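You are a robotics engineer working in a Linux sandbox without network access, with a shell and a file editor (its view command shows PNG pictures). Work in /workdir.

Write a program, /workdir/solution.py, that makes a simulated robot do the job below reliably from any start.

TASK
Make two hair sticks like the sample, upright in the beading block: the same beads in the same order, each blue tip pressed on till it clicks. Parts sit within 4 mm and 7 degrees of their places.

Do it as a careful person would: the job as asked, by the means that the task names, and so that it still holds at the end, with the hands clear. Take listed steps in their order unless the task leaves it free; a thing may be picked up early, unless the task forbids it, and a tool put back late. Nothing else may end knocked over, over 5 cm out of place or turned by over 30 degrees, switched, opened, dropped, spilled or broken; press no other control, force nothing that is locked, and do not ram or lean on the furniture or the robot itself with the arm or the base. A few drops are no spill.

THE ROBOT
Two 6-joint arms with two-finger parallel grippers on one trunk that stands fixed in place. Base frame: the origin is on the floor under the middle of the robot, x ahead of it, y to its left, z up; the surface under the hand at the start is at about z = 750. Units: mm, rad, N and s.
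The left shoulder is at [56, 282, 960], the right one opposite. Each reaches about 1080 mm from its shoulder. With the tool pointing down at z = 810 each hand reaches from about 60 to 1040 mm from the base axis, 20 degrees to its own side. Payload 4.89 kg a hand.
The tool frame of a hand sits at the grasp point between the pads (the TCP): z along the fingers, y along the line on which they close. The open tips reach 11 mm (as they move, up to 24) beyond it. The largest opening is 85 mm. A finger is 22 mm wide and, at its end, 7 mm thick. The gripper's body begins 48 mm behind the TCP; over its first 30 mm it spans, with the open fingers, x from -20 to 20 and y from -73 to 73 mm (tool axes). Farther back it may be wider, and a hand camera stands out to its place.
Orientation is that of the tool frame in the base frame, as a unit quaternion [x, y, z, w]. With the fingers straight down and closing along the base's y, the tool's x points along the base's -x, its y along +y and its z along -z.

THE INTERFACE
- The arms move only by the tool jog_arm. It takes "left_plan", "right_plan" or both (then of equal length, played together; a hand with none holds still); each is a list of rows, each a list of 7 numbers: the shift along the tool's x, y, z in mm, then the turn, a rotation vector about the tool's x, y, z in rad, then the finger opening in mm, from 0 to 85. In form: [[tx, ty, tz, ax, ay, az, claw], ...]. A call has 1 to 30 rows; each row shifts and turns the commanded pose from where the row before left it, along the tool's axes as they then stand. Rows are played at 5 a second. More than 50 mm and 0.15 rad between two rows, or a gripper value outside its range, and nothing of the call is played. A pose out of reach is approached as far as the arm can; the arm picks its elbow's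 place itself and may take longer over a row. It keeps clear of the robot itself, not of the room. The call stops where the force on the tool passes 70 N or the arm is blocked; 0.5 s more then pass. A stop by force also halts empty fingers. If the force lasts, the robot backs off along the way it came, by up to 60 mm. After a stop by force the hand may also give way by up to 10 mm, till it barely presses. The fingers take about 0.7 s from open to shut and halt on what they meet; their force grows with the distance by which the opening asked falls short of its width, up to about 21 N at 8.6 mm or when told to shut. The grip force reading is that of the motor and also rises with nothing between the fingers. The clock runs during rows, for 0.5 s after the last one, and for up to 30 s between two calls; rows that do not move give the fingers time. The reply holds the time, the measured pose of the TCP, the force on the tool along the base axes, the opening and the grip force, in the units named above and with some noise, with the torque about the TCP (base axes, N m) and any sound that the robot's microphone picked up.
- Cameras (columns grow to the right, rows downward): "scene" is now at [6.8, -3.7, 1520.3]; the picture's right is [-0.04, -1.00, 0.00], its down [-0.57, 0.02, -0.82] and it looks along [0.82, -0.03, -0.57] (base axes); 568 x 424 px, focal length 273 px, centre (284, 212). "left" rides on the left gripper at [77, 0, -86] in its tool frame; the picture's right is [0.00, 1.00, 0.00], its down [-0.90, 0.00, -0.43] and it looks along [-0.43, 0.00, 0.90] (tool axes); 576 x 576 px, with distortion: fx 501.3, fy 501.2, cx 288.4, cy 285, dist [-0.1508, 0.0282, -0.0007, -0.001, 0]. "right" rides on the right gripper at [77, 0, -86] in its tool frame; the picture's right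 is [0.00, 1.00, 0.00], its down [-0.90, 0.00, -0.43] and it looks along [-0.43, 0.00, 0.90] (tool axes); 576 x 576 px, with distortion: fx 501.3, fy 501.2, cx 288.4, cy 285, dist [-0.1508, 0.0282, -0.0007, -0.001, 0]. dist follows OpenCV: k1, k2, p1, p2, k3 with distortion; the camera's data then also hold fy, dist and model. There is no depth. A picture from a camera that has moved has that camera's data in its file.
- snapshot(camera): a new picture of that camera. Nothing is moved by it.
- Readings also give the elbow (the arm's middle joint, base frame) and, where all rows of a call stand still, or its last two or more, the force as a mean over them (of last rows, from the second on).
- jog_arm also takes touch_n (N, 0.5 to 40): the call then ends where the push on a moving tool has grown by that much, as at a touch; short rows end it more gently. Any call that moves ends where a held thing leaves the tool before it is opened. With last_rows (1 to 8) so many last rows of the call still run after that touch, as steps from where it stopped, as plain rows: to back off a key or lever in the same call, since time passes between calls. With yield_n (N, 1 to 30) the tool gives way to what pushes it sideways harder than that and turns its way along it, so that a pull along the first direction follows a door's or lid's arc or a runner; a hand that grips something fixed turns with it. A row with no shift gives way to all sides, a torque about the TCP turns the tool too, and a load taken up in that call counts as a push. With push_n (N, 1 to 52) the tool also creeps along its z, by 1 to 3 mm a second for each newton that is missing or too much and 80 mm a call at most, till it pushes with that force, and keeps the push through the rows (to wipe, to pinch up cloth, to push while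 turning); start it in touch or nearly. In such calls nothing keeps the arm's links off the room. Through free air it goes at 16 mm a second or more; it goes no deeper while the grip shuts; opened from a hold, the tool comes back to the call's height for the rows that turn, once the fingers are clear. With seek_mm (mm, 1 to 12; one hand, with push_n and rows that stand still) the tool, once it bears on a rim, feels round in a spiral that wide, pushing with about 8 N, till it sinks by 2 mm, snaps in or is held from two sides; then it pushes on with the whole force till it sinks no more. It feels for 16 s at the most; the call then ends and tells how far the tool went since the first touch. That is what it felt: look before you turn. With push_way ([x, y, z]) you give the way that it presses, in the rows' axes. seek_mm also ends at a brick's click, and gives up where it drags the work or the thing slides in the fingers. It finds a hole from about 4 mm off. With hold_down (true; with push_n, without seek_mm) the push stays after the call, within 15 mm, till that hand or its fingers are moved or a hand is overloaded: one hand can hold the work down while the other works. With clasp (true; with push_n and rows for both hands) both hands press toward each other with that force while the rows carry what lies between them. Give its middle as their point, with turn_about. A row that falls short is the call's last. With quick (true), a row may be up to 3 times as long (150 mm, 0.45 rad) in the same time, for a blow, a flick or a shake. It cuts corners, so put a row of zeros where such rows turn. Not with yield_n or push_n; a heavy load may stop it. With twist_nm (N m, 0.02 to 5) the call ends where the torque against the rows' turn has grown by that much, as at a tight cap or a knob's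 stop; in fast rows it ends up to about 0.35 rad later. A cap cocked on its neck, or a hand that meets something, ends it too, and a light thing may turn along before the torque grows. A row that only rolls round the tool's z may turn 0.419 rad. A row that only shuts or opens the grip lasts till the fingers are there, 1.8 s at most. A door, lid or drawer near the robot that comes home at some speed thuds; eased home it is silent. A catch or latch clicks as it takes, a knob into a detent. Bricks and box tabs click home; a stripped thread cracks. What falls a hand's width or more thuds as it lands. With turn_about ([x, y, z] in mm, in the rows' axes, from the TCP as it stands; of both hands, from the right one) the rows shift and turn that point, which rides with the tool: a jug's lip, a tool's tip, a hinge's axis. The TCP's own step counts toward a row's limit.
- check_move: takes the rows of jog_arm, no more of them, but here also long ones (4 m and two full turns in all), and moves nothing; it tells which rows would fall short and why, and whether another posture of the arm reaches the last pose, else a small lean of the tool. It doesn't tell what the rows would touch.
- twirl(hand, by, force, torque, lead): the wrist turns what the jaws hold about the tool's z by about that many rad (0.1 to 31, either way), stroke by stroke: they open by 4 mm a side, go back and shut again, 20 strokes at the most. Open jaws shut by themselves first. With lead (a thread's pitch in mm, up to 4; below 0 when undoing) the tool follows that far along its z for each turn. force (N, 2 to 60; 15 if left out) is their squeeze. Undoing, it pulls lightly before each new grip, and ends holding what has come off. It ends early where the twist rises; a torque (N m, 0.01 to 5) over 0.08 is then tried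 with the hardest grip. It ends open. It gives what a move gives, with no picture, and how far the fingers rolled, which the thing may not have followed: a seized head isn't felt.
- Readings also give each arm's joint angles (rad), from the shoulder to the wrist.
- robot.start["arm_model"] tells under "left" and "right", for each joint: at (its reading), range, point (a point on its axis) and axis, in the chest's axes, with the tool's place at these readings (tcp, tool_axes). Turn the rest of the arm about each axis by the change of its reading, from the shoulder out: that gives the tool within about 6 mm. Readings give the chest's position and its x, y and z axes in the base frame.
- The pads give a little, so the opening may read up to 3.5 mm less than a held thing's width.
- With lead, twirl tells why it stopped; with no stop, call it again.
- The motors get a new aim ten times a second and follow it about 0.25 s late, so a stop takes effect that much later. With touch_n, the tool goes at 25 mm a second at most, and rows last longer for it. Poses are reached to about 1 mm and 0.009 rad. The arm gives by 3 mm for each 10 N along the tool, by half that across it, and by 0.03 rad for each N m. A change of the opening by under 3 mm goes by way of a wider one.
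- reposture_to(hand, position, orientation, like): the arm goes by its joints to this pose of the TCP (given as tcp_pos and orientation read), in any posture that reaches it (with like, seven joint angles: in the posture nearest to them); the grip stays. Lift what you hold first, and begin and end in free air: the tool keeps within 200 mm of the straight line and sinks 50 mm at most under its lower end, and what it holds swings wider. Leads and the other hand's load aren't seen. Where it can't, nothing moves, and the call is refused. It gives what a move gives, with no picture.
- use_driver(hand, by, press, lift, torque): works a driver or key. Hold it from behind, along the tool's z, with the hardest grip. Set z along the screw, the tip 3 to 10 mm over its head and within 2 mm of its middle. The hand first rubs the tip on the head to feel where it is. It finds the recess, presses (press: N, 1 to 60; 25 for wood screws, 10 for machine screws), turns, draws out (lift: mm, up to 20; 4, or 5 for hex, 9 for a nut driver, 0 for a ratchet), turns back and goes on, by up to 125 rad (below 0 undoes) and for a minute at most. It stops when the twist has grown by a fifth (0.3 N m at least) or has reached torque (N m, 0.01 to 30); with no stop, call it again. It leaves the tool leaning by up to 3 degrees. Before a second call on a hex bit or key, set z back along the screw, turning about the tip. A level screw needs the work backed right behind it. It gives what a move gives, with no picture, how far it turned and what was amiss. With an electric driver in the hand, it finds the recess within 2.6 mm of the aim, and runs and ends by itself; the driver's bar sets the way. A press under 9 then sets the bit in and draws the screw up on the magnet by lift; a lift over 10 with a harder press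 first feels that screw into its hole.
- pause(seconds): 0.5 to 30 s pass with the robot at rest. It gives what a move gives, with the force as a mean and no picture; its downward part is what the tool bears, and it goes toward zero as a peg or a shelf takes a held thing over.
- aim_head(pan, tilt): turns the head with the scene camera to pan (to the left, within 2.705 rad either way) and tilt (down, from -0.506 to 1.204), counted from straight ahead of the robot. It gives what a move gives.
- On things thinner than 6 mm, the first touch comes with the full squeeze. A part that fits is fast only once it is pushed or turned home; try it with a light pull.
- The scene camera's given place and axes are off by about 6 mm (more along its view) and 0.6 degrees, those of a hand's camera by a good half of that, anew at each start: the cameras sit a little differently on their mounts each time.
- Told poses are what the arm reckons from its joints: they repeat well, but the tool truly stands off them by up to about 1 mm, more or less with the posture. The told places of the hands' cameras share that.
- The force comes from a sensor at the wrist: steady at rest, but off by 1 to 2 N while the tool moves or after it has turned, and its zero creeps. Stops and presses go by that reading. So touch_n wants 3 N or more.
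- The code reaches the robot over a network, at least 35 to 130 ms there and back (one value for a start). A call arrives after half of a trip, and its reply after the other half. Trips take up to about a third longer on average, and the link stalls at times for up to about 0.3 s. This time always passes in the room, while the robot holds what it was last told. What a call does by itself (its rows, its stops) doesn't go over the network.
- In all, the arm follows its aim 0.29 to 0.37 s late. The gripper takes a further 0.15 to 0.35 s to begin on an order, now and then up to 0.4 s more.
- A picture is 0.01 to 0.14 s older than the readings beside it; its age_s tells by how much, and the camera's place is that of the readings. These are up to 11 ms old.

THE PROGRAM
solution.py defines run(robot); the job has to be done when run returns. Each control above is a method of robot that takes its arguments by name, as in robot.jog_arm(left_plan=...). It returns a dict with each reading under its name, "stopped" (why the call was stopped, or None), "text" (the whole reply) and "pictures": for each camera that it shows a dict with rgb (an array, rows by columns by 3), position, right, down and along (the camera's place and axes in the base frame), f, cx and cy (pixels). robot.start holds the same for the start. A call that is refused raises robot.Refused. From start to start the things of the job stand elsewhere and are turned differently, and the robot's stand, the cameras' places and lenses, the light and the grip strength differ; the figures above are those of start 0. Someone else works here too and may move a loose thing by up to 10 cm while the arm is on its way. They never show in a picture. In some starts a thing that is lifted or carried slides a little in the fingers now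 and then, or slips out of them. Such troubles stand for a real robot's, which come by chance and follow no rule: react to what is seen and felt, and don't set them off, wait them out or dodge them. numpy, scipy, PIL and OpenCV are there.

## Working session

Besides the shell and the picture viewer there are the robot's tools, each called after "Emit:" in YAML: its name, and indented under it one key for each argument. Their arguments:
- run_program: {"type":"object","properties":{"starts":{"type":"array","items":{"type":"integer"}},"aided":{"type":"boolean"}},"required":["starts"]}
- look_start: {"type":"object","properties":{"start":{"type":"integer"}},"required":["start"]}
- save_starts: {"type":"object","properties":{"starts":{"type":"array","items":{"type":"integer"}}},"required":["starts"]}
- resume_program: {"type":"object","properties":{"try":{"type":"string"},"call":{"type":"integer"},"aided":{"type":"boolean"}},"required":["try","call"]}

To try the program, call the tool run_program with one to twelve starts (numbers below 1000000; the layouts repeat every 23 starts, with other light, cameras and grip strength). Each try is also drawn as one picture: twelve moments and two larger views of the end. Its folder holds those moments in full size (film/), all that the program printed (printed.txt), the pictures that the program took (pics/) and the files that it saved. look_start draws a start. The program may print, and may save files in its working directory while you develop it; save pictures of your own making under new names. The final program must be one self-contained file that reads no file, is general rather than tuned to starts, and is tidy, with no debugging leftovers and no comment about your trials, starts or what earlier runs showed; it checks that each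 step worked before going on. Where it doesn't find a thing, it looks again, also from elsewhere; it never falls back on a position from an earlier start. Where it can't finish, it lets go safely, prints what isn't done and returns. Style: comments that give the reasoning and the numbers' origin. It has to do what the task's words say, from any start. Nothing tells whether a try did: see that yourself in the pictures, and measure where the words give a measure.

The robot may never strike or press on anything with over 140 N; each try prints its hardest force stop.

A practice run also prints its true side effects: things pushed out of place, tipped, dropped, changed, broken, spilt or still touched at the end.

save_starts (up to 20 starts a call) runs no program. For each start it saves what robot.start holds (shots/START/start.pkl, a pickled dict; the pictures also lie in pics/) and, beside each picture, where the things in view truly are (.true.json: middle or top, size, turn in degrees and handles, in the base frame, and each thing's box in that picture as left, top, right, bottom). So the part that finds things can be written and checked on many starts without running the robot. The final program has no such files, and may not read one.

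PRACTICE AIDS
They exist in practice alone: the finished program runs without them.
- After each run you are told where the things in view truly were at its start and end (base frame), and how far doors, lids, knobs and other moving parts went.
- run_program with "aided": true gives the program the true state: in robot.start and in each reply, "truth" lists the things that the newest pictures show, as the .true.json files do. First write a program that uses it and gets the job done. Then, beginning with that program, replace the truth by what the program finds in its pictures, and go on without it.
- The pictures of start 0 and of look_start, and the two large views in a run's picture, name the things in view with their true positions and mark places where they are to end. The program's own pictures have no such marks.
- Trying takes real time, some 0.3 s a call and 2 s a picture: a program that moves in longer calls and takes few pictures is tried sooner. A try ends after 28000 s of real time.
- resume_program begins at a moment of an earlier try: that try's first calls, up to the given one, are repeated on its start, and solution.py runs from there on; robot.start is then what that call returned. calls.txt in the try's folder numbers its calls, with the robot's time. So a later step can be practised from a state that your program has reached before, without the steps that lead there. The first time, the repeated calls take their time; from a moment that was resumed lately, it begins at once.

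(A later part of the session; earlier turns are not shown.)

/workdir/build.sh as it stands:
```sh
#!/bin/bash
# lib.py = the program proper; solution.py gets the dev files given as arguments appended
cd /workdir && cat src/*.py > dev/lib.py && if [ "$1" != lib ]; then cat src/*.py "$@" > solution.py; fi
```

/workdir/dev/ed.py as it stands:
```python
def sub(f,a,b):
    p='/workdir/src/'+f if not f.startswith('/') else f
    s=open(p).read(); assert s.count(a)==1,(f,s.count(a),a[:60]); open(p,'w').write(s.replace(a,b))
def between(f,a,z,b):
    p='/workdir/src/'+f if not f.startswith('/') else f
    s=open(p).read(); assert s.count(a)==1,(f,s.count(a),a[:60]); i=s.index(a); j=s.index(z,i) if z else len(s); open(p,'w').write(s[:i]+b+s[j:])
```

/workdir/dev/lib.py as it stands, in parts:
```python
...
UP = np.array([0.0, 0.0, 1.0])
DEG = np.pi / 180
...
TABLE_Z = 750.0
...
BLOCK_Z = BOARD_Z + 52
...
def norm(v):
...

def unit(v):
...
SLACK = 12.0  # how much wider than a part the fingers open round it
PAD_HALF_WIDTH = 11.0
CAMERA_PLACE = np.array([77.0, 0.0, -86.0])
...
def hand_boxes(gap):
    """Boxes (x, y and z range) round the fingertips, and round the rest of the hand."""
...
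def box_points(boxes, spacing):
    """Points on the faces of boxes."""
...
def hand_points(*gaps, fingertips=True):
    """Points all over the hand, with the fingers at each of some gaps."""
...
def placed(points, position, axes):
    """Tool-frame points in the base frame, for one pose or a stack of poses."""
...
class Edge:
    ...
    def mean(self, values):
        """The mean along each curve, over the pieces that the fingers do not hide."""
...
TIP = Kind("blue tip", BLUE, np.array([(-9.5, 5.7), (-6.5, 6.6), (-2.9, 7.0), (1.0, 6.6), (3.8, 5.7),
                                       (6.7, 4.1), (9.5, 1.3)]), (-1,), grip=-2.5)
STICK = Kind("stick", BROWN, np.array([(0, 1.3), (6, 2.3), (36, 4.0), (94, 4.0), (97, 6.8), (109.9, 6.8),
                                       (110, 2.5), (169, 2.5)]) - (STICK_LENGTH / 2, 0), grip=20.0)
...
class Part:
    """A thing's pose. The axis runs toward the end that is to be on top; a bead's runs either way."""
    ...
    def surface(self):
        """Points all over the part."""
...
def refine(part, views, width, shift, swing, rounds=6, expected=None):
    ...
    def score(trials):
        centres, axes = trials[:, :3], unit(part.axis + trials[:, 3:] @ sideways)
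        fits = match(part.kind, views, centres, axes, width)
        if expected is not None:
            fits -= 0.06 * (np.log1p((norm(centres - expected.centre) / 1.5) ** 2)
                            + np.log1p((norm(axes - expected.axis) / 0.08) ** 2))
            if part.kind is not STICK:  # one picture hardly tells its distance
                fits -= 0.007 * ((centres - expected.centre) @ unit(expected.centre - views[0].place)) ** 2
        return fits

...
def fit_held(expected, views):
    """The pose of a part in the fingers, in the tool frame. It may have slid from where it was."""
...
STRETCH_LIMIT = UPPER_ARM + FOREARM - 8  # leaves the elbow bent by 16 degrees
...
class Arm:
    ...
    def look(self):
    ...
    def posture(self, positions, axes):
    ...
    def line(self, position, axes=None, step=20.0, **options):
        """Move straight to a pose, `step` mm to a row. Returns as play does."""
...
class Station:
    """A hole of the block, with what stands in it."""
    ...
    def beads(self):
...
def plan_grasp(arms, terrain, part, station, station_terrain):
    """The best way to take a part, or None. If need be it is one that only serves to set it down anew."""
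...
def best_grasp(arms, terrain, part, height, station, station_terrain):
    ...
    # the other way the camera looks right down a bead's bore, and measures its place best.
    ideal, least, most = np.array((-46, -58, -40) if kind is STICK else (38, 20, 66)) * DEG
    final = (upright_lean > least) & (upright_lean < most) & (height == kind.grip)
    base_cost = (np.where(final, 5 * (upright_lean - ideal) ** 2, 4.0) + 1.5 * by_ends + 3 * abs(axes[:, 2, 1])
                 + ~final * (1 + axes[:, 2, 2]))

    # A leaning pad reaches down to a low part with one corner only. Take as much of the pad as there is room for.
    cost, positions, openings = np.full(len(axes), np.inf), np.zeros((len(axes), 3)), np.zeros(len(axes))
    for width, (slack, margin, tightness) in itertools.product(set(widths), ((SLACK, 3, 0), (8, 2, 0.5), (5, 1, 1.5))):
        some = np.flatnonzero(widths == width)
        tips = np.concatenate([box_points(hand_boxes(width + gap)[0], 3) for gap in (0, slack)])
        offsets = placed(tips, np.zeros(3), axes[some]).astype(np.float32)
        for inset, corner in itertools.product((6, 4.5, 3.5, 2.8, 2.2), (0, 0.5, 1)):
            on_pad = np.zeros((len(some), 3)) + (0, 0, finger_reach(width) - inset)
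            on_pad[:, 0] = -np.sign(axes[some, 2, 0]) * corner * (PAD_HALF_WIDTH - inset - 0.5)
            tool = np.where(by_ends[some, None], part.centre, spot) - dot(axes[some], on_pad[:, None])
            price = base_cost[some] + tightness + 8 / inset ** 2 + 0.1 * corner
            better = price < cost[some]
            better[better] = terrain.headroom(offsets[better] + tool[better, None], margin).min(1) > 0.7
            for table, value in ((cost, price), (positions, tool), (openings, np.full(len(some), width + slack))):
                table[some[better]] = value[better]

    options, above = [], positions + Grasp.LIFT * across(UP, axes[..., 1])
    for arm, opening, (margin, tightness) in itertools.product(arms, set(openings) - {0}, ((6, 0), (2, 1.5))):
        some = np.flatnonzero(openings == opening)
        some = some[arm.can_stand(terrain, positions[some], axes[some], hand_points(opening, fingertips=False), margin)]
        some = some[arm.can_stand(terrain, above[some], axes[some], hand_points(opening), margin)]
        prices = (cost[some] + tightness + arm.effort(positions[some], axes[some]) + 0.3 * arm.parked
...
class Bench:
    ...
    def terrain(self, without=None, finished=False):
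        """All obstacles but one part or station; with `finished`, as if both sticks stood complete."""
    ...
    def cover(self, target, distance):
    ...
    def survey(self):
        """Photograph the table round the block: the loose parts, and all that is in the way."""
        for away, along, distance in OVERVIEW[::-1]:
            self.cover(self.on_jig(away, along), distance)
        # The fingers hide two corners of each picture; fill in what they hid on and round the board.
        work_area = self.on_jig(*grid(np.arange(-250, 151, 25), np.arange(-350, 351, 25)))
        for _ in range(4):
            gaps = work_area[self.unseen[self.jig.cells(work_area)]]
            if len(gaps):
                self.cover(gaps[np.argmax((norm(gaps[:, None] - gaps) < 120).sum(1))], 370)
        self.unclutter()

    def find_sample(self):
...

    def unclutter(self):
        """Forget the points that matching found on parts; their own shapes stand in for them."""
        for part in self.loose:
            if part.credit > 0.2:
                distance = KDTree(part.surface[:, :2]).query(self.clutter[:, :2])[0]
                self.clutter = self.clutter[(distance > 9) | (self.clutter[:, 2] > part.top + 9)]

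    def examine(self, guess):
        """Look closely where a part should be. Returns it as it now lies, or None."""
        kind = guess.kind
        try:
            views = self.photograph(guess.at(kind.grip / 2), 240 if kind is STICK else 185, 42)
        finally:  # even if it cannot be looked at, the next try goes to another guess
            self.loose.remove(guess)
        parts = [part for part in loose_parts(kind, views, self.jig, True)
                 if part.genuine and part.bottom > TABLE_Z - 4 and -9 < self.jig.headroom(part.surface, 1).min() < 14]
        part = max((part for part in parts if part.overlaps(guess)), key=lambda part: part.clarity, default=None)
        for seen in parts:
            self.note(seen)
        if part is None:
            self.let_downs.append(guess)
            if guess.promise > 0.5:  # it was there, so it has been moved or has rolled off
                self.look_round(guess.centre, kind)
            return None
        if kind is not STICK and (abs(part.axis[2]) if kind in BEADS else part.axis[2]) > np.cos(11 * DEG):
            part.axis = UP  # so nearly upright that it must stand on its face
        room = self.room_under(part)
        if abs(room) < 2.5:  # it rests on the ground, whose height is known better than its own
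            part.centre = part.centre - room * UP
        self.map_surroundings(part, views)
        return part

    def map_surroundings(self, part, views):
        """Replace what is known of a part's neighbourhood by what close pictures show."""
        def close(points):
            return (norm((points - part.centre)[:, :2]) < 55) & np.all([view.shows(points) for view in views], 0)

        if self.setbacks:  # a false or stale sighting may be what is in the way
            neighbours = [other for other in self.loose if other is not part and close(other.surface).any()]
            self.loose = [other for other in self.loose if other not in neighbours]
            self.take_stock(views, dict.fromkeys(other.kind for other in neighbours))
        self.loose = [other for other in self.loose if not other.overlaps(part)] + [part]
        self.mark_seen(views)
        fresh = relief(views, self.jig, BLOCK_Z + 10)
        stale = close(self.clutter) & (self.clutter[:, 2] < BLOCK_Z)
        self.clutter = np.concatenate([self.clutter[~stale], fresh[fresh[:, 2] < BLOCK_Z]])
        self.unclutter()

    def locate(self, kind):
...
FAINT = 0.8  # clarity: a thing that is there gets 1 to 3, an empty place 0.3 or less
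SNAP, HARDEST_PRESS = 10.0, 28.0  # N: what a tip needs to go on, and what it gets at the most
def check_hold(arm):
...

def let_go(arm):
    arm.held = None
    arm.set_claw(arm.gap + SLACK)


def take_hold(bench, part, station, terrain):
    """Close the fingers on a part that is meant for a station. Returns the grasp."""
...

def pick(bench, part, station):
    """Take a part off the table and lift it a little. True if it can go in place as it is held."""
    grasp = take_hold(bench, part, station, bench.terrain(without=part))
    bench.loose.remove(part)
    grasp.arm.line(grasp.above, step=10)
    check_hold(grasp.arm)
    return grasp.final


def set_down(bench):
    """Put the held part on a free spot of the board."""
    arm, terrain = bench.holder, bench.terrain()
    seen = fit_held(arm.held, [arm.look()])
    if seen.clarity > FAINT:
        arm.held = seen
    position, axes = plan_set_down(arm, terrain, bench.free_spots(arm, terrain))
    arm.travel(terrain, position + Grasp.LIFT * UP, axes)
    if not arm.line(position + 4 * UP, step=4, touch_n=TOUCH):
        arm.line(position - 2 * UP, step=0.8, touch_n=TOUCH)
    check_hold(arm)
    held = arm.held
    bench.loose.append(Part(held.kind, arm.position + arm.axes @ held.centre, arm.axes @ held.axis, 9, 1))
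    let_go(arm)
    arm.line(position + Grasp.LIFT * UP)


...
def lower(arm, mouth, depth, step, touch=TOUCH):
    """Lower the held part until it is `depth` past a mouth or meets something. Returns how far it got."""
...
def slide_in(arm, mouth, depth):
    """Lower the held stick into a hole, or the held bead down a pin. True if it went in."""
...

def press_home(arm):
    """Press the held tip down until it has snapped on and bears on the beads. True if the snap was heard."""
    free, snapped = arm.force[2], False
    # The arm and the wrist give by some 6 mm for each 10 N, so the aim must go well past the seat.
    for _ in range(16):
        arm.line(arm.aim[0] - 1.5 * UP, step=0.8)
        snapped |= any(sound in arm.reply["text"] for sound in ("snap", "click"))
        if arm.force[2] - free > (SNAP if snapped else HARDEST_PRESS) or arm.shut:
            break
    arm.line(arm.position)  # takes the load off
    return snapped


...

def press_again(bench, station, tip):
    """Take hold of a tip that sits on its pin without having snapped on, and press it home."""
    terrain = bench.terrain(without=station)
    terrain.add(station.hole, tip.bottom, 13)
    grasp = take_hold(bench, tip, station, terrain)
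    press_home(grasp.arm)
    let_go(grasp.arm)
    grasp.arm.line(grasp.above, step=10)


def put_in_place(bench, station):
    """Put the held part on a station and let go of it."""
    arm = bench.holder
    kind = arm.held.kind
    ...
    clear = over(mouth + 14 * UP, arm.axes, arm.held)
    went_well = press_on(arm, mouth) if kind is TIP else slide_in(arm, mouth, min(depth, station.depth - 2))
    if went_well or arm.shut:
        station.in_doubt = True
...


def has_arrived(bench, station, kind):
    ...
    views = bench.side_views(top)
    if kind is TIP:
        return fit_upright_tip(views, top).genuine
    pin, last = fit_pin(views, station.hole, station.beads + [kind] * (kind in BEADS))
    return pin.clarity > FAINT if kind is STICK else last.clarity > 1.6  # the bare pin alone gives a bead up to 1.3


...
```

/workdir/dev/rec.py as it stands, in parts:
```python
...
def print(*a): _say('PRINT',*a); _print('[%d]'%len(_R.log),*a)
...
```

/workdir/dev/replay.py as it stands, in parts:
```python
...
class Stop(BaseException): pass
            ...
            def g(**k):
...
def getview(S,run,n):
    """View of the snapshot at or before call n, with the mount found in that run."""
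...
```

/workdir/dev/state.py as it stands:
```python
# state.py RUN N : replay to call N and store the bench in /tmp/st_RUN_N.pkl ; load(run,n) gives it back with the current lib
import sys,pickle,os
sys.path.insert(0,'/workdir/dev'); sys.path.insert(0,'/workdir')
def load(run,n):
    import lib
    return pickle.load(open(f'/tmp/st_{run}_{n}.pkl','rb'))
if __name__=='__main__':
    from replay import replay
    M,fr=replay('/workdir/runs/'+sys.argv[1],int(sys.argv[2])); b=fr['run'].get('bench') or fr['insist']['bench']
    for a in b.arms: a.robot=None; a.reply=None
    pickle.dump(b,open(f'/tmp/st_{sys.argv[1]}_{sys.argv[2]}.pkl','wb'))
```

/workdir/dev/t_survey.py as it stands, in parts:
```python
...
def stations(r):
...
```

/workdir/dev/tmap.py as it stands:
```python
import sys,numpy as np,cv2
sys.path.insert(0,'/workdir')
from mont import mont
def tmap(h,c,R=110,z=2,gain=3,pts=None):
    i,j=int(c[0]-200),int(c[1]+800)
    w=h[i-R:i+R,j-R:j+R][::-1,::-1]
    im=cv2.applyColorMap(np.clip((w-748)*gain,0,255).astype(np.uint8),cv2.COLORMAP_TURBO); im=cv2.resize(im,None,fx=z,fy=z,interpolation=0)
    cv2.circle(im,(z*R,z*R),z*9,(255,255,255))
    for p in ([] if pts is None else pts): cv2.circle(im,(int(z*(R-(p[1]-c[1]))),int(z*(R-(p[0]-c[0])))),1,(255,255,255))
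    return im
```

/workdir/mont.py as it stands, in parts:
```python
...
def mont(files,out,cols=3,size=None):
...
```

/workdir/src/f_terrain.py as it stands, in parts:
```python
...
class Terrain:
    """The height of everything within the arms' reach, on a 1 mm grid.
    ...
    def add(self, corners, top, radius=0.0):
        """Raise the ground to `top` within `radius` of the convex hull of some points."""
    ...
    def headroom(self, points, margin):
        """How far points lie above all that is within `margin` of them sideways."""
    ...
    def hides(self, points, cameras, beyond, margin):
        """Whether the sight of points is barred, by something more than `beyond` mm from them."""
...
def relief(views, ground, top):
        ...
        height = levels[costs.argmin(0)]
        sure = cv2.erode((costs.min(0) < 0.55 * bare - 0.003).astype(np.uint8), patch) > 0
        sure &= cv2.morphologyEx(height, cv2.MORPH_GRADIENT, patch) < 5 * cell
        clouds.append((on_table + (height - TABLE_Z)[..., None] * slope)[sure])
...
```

View /tmp/m.png

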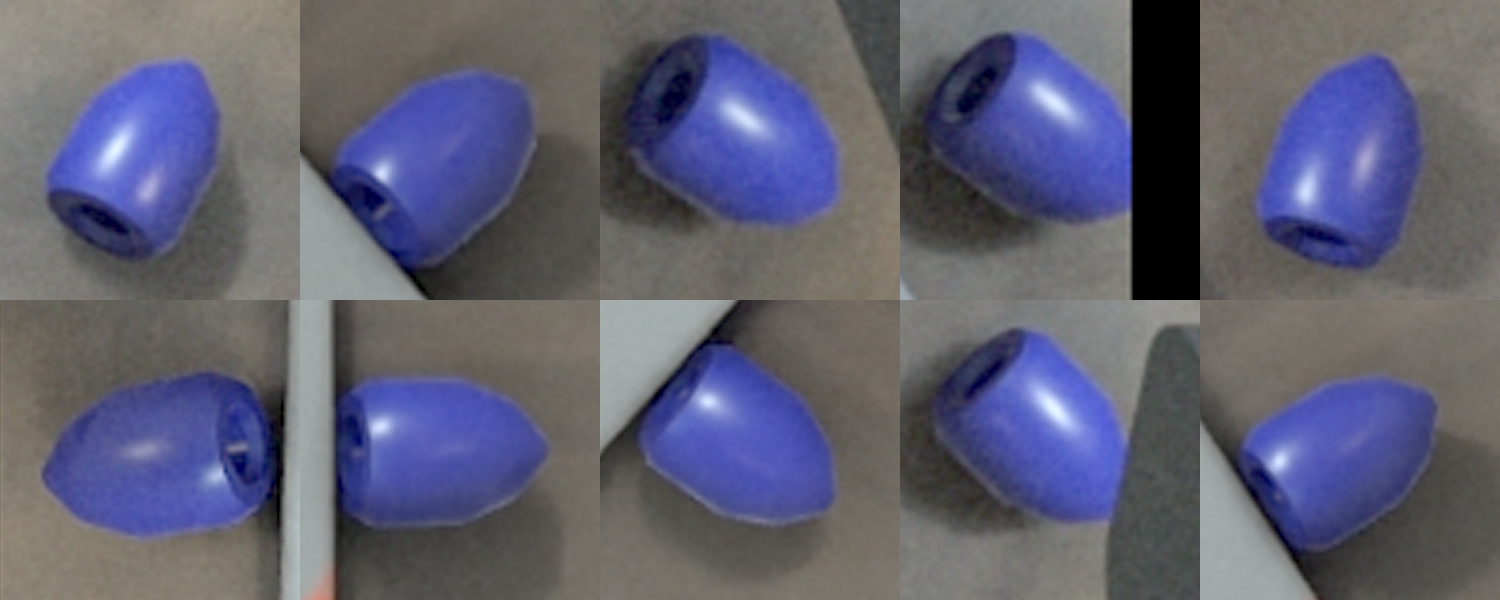

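```bash
cd /workdir; cat dev/t_held2.py; export OMP_NUM_THREADS=1; python3 dev/t_held2.py 'blue' '01[345]*' | tail -20
```

```text
# error statistics of fit_held over recorded aided runs (cached samples)
import sys; sys.path.insert(0,'/workdir/dev'); sys.path.insert(0,'/workdir')
from replay import *
import lib as S
from multiprocessing import Pool
N={'red bead':'barrel bead','white bead':'disc bead','green bead':'round bead','yellow bead':'small bead','blue tip':'pointed tip','stick':'hair stick'}
K={k.name:k for k in S.BEADS+[S.TIP,S.STICK]}
arr=lambda s:np.array(s.split(),float)
jobs=[]
for run in sorted(sum([glob.glob('/workdir/runs/'+a) for a in sys.argv[2:]],[])):
    for l in open(run+'/trace.txt'):
        if m:=re.search(r'plan_grasp .*held=(?:.* a=|\[[^\]]*\] )\[([^\]]*)\]',l): axis=S.unit(arr(m[1]))
        if m:=re.search(r'pick .*held=\[([^\]]*)\]',l): c=arr(m[1])
        if (m:=re.match(r'\[(\d+)\] fit_held (.*) c=',l)) and re.search(sys.argv[1],m[2]): jobs.append((run,int(m[1]),m[2],c,axis))
def one(j):
    run,n,k,c,axis=j
    v=getview(S,run,n); p=S.fit_held(S.Part(K[k],c,axis),[v]); w=v.tool_position+v.tool_axes@p.centre
    t=min([y for y in v.truth if y['name']==N[k]] or [dict(centre=w*0,tilt=-1)],key=lambda y:S.norm(w-y['centre']))
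    tilt=np.degrees(np.arccos((v.tool_axes@p.axis)[2])); tt=t['tilt'] if t['tilt']<120 or k in('blue tip','stick') else 180-t['tilt']
    return run[-11:],n,k,p.centre,w-t['centre'],tilt,tt,p.clarity,(t['centre']-v.tool_position)@v.tool_axes-c
cv2.setNumThreads(0)
R=[r for r in Pool(2).map(one,jobs) if S.norm(r[4])<30]
for k in K:
    r=[x for x in R if x[2]==k]
    if r:
        e=np.array([x[4] for x in r]); t=np.array([x[5]-x[6] for x in r]); print(k,len(r),'rms',np.sqrt((e**2).mean(0)),'tilt rms %.1f'%np.sqrt((t**2).mean()),'min cl %.2f'%min(x[7] for x in r))
for x in R:
    if S.norm(x[4][:2])>1.7 or abs(x[4][2])>2.6 or abs(x[5]-x[6])>4.5 or (os.environ.get('SLID') and S.norm(x[8])>2.5): print(*x[:5],'tilt %.1f/%d cl %.2f'%x[5:8],'slid',x[8])
blue tip 61 rms [0.47 0.55 0.84] tilt rms 1.9 min cl 1.64
/015_start2 349 blue tip [10.96  0.   20.98] [-0.32  0.36 -2.62] tilt 3.1/3 cl 2.68 slid [ 2.47 -0.37 -1.73]
/015_start2 352 blue tip [11.05  0.06 20.96] [ 0.13 -0.77 -2.96] tilt 2.7/3 cl 2.69 slid [ 2.08  0.35 -2.7 ]
/015_start4 353 blue tip [-3.2   0.61 19.86] [ 0.03  0.54 -1.49] tilt 6.7/15 cl 2.23 slid [ 2.17  0.86 -0.87]
/015_start6 342 blue tip [-5.33  0.3  17.06] [ 0.24 -1.73  0.73] tilt 0.1/1 cl 2.27 slid [ 1.08 -0.47  1.31]
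```

```bash
cd /workdir; export OMP_NUM_THREADS=1; cat > /tmp/e.py <<'E'
from ed import *
sub('e_parts.py','''            fits -= 0.06 * (np.log1p((norm(centres - expected.centre) / 1.5) ** 2)
                            + np.log1p((norm(axes - expected.axis) / 0.08) ** 2))
''','''            fits -= 0.06 * np.log1p((norm(centres - expected.centre) / 1.5) ** 2)
            firmness = 0.16 if part.kind is TIP else 0.06  # from above, a tip's outline says little of its tilt
            fits -= firmness * np.log1p((norm(axes - expected.axis) / 0.08) ** 2)
''')
sub('f_terrain.py','''        sure = cv2.erode((costs.min(0) < 0.55 * bare - 0.003).astype(np.uint8), patch) > 0
''','''        wanted = np.maximum(0.55 * bare - 0.003, 0.85 * bare - 0.016)  # glossy things never match fully
        sure = cv2.erode((costs.min(0) < wanted).astype(np.uint8), patch) > 0
''')
between('i_bench.py','    def unclutter(self):','    def examine','''    def off_parts(self, points, margin):
        """Of the points found by matching, those that are not on parts; their own shapes stand in for these."""
        for part in self.loose:
            if part.credit > 0.2:
                distance = KDTree(part.surface[:, :2]).query(points[:, :2])[0]
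                points = points[(distance > margin) | (points[:, 2] > part.top + 9)]
        return points

''')
sub('i_bench.py','''                self.cover(gaps[np.argmax((norm(gaps[:, None] - gaps) < 120).sum(1))], 370)
        self.unclutter()
''','''                self.cover(gaps[np.argmax((norm(gaps[:, None] - gaps) < 120).sum(1))], 370)
        self.clutter = self.off_parts(self.clutter, 9)
''')
sub('i_bench.py','''        self.clutter = np.concatenate([self.clutter[~stale], fresh[fresh[:, 2] < BLOCK_Z]])
        self.unclutter()
''','''        self.clutter = self.off_parts(np.concatenate([self.clutter[~stale], fresh[fresh[:, 2] < BLOCK_Z]]), 5)
''')
between('h_plan.py','    for width, (slack, margin, tightness) in','        tips = np.concatenate','''    in_reach = np.any([arm.posture(spot - 30 * axes[..., 2], axes).stretch < STRETCH_LIMIT + 15 for arm in arms], 0)
    clearances = ((SLACK, 8, 0), (SLACK, 3, 0.3), (8, 2, 0.8), (5, 1, 1.6))
    for width, (slack, margin, tightness) in itertools.product(set(widths), clearances):
        some = np.flatnonzero((widths == width) & in_reach)
''')
sub('h_plan.py','''            better[better] = terrain.headroom(offsets[better] + tool[better, None], margin).min(1) > 0.7
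''','''            for stride in (23, 1):  # a few points rule out most
                room = terrain.headroom(offsets[better, ::stride] + tool[better, None], margin)
                better[better] = room.min(1) > 0.7
''')
between('j_job.py','def pick(bench','def set_down','''def pick(bench, part, station):
    """Take a part off the table and lift it a little. True if it can go in place as it is held."""
    grasp = take_hold(bench, part, station, bench.terrain(without=part))
    arm = grasp.arm
    bench.loose.remove(part)
    arm.line(grasp.above, step=10)
    check_hold(arm)
    seen = fit_held(arm.held, [arm.look()])
    if seen.clarity > FAINT and part.kind is not STICK and not is_held_well(seen, arm.held):
        arm.held = seen
        return False
    return grasp.final


''')
sub('j_job.py','''def let_go(arm):''','''def is_held_well(seen, expected):
    """Whether a bead or tip has neither rolled in the fingers nor come to hang off the pads' edge."""
    return seen.axis @ expected.axis > np.cos(20 * DEG) and abs(seen.centre[0]) < PAD_HALF_WIDTH + 3.5


def let_go(arm):''')
between('j_job.py','def press_home(arm):','def press_again','''def press_home(arm, hardest):
    """Press the held tip down until it has snapped on and bears on the beads. True if it has."""
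    free, touched, snapped = arm.force, arm.position[2], False
    # The arm and the wrist give by some 6 mm for each 10 N, so the aim must go well past the seat.
    for _ in range(18):
        arm.line(arm.aim[0] - 1.5 * UP, step=0.8)
        push = arm.force - free
        touched = arm.position[2] if push[2] < 3 else touched
        snapped |= any(sound in arm.reply["text"] for sound in ("snap", "click"))
        skidded = norm(push[:2]) > 4.5
        if push[2] > (SNAP if snapped else hardest) or skidded or arm.shut:
            break
    sunk = touched - arm.position[2]  # 7 to 8 mm to the seat, about 1 if it has caught on the pin's end
    arm.line(arm.position)  # takes the load off
    return snapped or (sunk > 6 and not skidded)


def press_on(arm, mouth, setbacks):
    """Press the held tip onto a pin. True if it went on."""
    lower(arm, mouth, -1, 1.0)
    return press_home(arm, min(SNAP + 4 + 2 * setbacks, HARDEST_PRESS))  # pressed hard, a caught tip skids off


''')
sub('j_job.py','    press_home(grasp.arm)\n','    press_home(grasp.arm, HARDEST_PRESS)\n')
sub('j_job.py','''    went_well = press_on(arm, mouth) if kind is TIP else slide_in(arm, mouth, min(depth, station.depth - 2))
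''','''    if kind is TIP:
        went_well = press_on(arm, mouth, bench.setbacks)
    else:
        went_well = slide_in(arm, mouth, min(depth, station.depth - 2))
''')
E
cd dev; PYTHONPATH=. python3 /tmp/e.py; cd ..; ./build.sh lib; python3 dev/t_held2.py 'blue' '01[345]*' | tail -20
cat > /tmp/a.py <<'E'
import sys,time; sys.path.insert(0,'/workdir/dev'); sys.path.insert(0,'/workdir')
from state import load
from replay import *
import lib as S
from lib import *
from tmap import tmap
from mont import mont
run='/workdir/runs/015_start4'
p=Part(TIP,np.array([-6.97,-0.46,19.94]),unit([.65,0,-.76])); print(fit_held(p,[getview(S,run,665)]).axis)
b=load('015_start20',402); run='/workdir/runs/015_start20'
vs=[getview(S,run,n) for n in (398,400,402)]
part=min(b.loose,key=lambda p:norm(p.centre-(762,-280,757)))
b.map_surroundings(part,vs); T=b.terrain(without=part); st=b.stations[1]
t=time.time(); g=plan_grasp(b.arms,T,part,st,b.terrain(without=st)); print(time.time()-t,g.final,g.opening,g.axes[:,2],g.held.centre)
ims=[tmap(T.heights,part.centre,50,5,8,placed(box_points(hand_boxes(g.opening)[0][:2],3),g.position,g.axes))]
b=load('015_start5',119); part=min(b.loose,key=lambda p:norm(p.centre-(932,-2,767))); st=Station(b.stations[0].hole,[STICK])
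t=time.time(); print(plan_grasp(b.arms,b.terrain(without=part,finished=True),part,st,b.terrain()),time.time()-t)
T=b.terrain(without=part); t=time.time(); g=plan_grasp(b.arms,T,part,st,b.terrain()); print(time.time()-t,g.final,g.opening,g.axes[:,2],g.held.centre,T.hides(part.surface,g.above+g.axes@CAMERA_PLACE,14,0).mean())
ims+=[tmap(T.heights,part.centre,100,2,3,placed(hand_points(g.opening),g.position,g.axes))]; ims[1]=cv2.resize(ims[1],(500,500))
mont(ims,'/tmp/m.png',2)
E
python3 /tmp/a.py
```

```text
blue tip 61 rms [0.47 0.54 0.83] tilt rms 1.9 min cl 1.69
/015_start2 349 blue tip [10.98 -0.03 21.06] [-0.3   0.29 -2.66] tilt 0.9/3 cl 2.67 slid [ 2.47 -0.37 -1.73]
/015_start2 352 blue tip [11.1   0.04 20.87] [ 0.16 -0.75 -2.86] tilt 1.5/3 cl 2.68 slid [ 2.08  0.35 -2.7 ]
/015_start4 353 blue tip [-3.12  0.48 19.6 ] [-0.14  0.5  -1.24] tilt 2.9/15 cl 2.23 slid [ 2.17  0.86 -0.87]
/015_start6 342 blue tip [-5.35  0.29 17.07] [ 0.23 -1.73  0.72] tilt 0.2/1 cl 2.26 slid [ 1.08 -0.47  1.31]
[ 0.66  0.01 -0.75]
3.224292278289795 True 32.0 [-0.49 -0.12 -0.87] [-3.85  0.   21.54]
None 5.127722263336182
2.697059392929077 False 25.91794871794872 [ 0.24  0.1  -0.96] [ 6.74 -0.   18.5 ] 0.8897058823529411
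```

View /tmp/m.png

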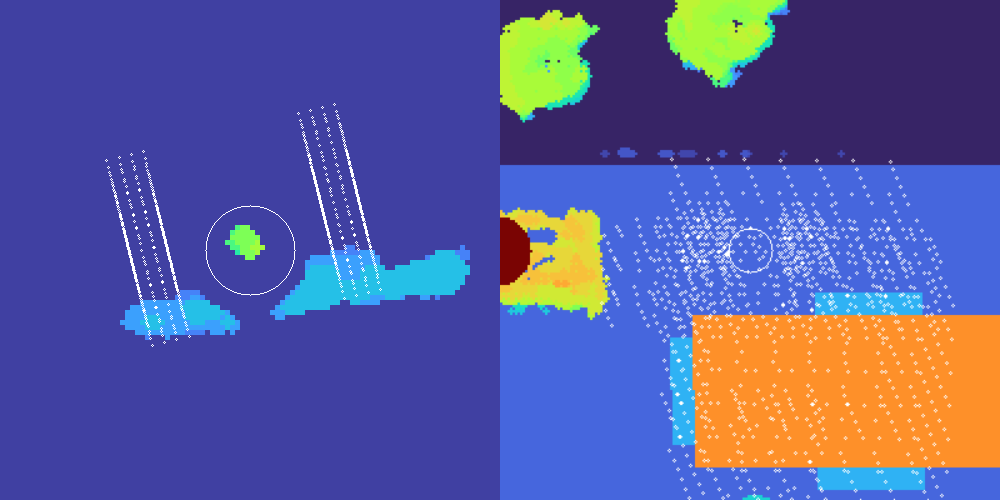

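```bash
cd /workdir; cat > /tmp/e.py <<'E'
from ed import *
between('i_bench.py','''        for part in self.loose:
            if part.credit > 0.2:
                distance''','    def examine','''        parts = Terrain(TABLE_Z)
        for part in self.loose:
            if part.credit > 0.2:
                parts.add(part.surface, part.top + 9, margin)
        return points[parts.headroom(points, 0) > 0]

''')
E
cd dev; PYTHONPATH=. python3 /tmp/e.py; cd ..; ./build.sh dev/rec.py; python3 /tmp/a.py
```

```text
[ 0.66  0.01 -0.75]
5.481215953826904 True 32.0 [-0.49 -0.12 -0.87] [-3.85  0.   21.54]
None 6.95231819152832
3.822160243988037 False 25.91794871794872 [ 0.24  0.1  -0.96] [ 6.74 -0.   18.5 ] 0.8897058823529411
```

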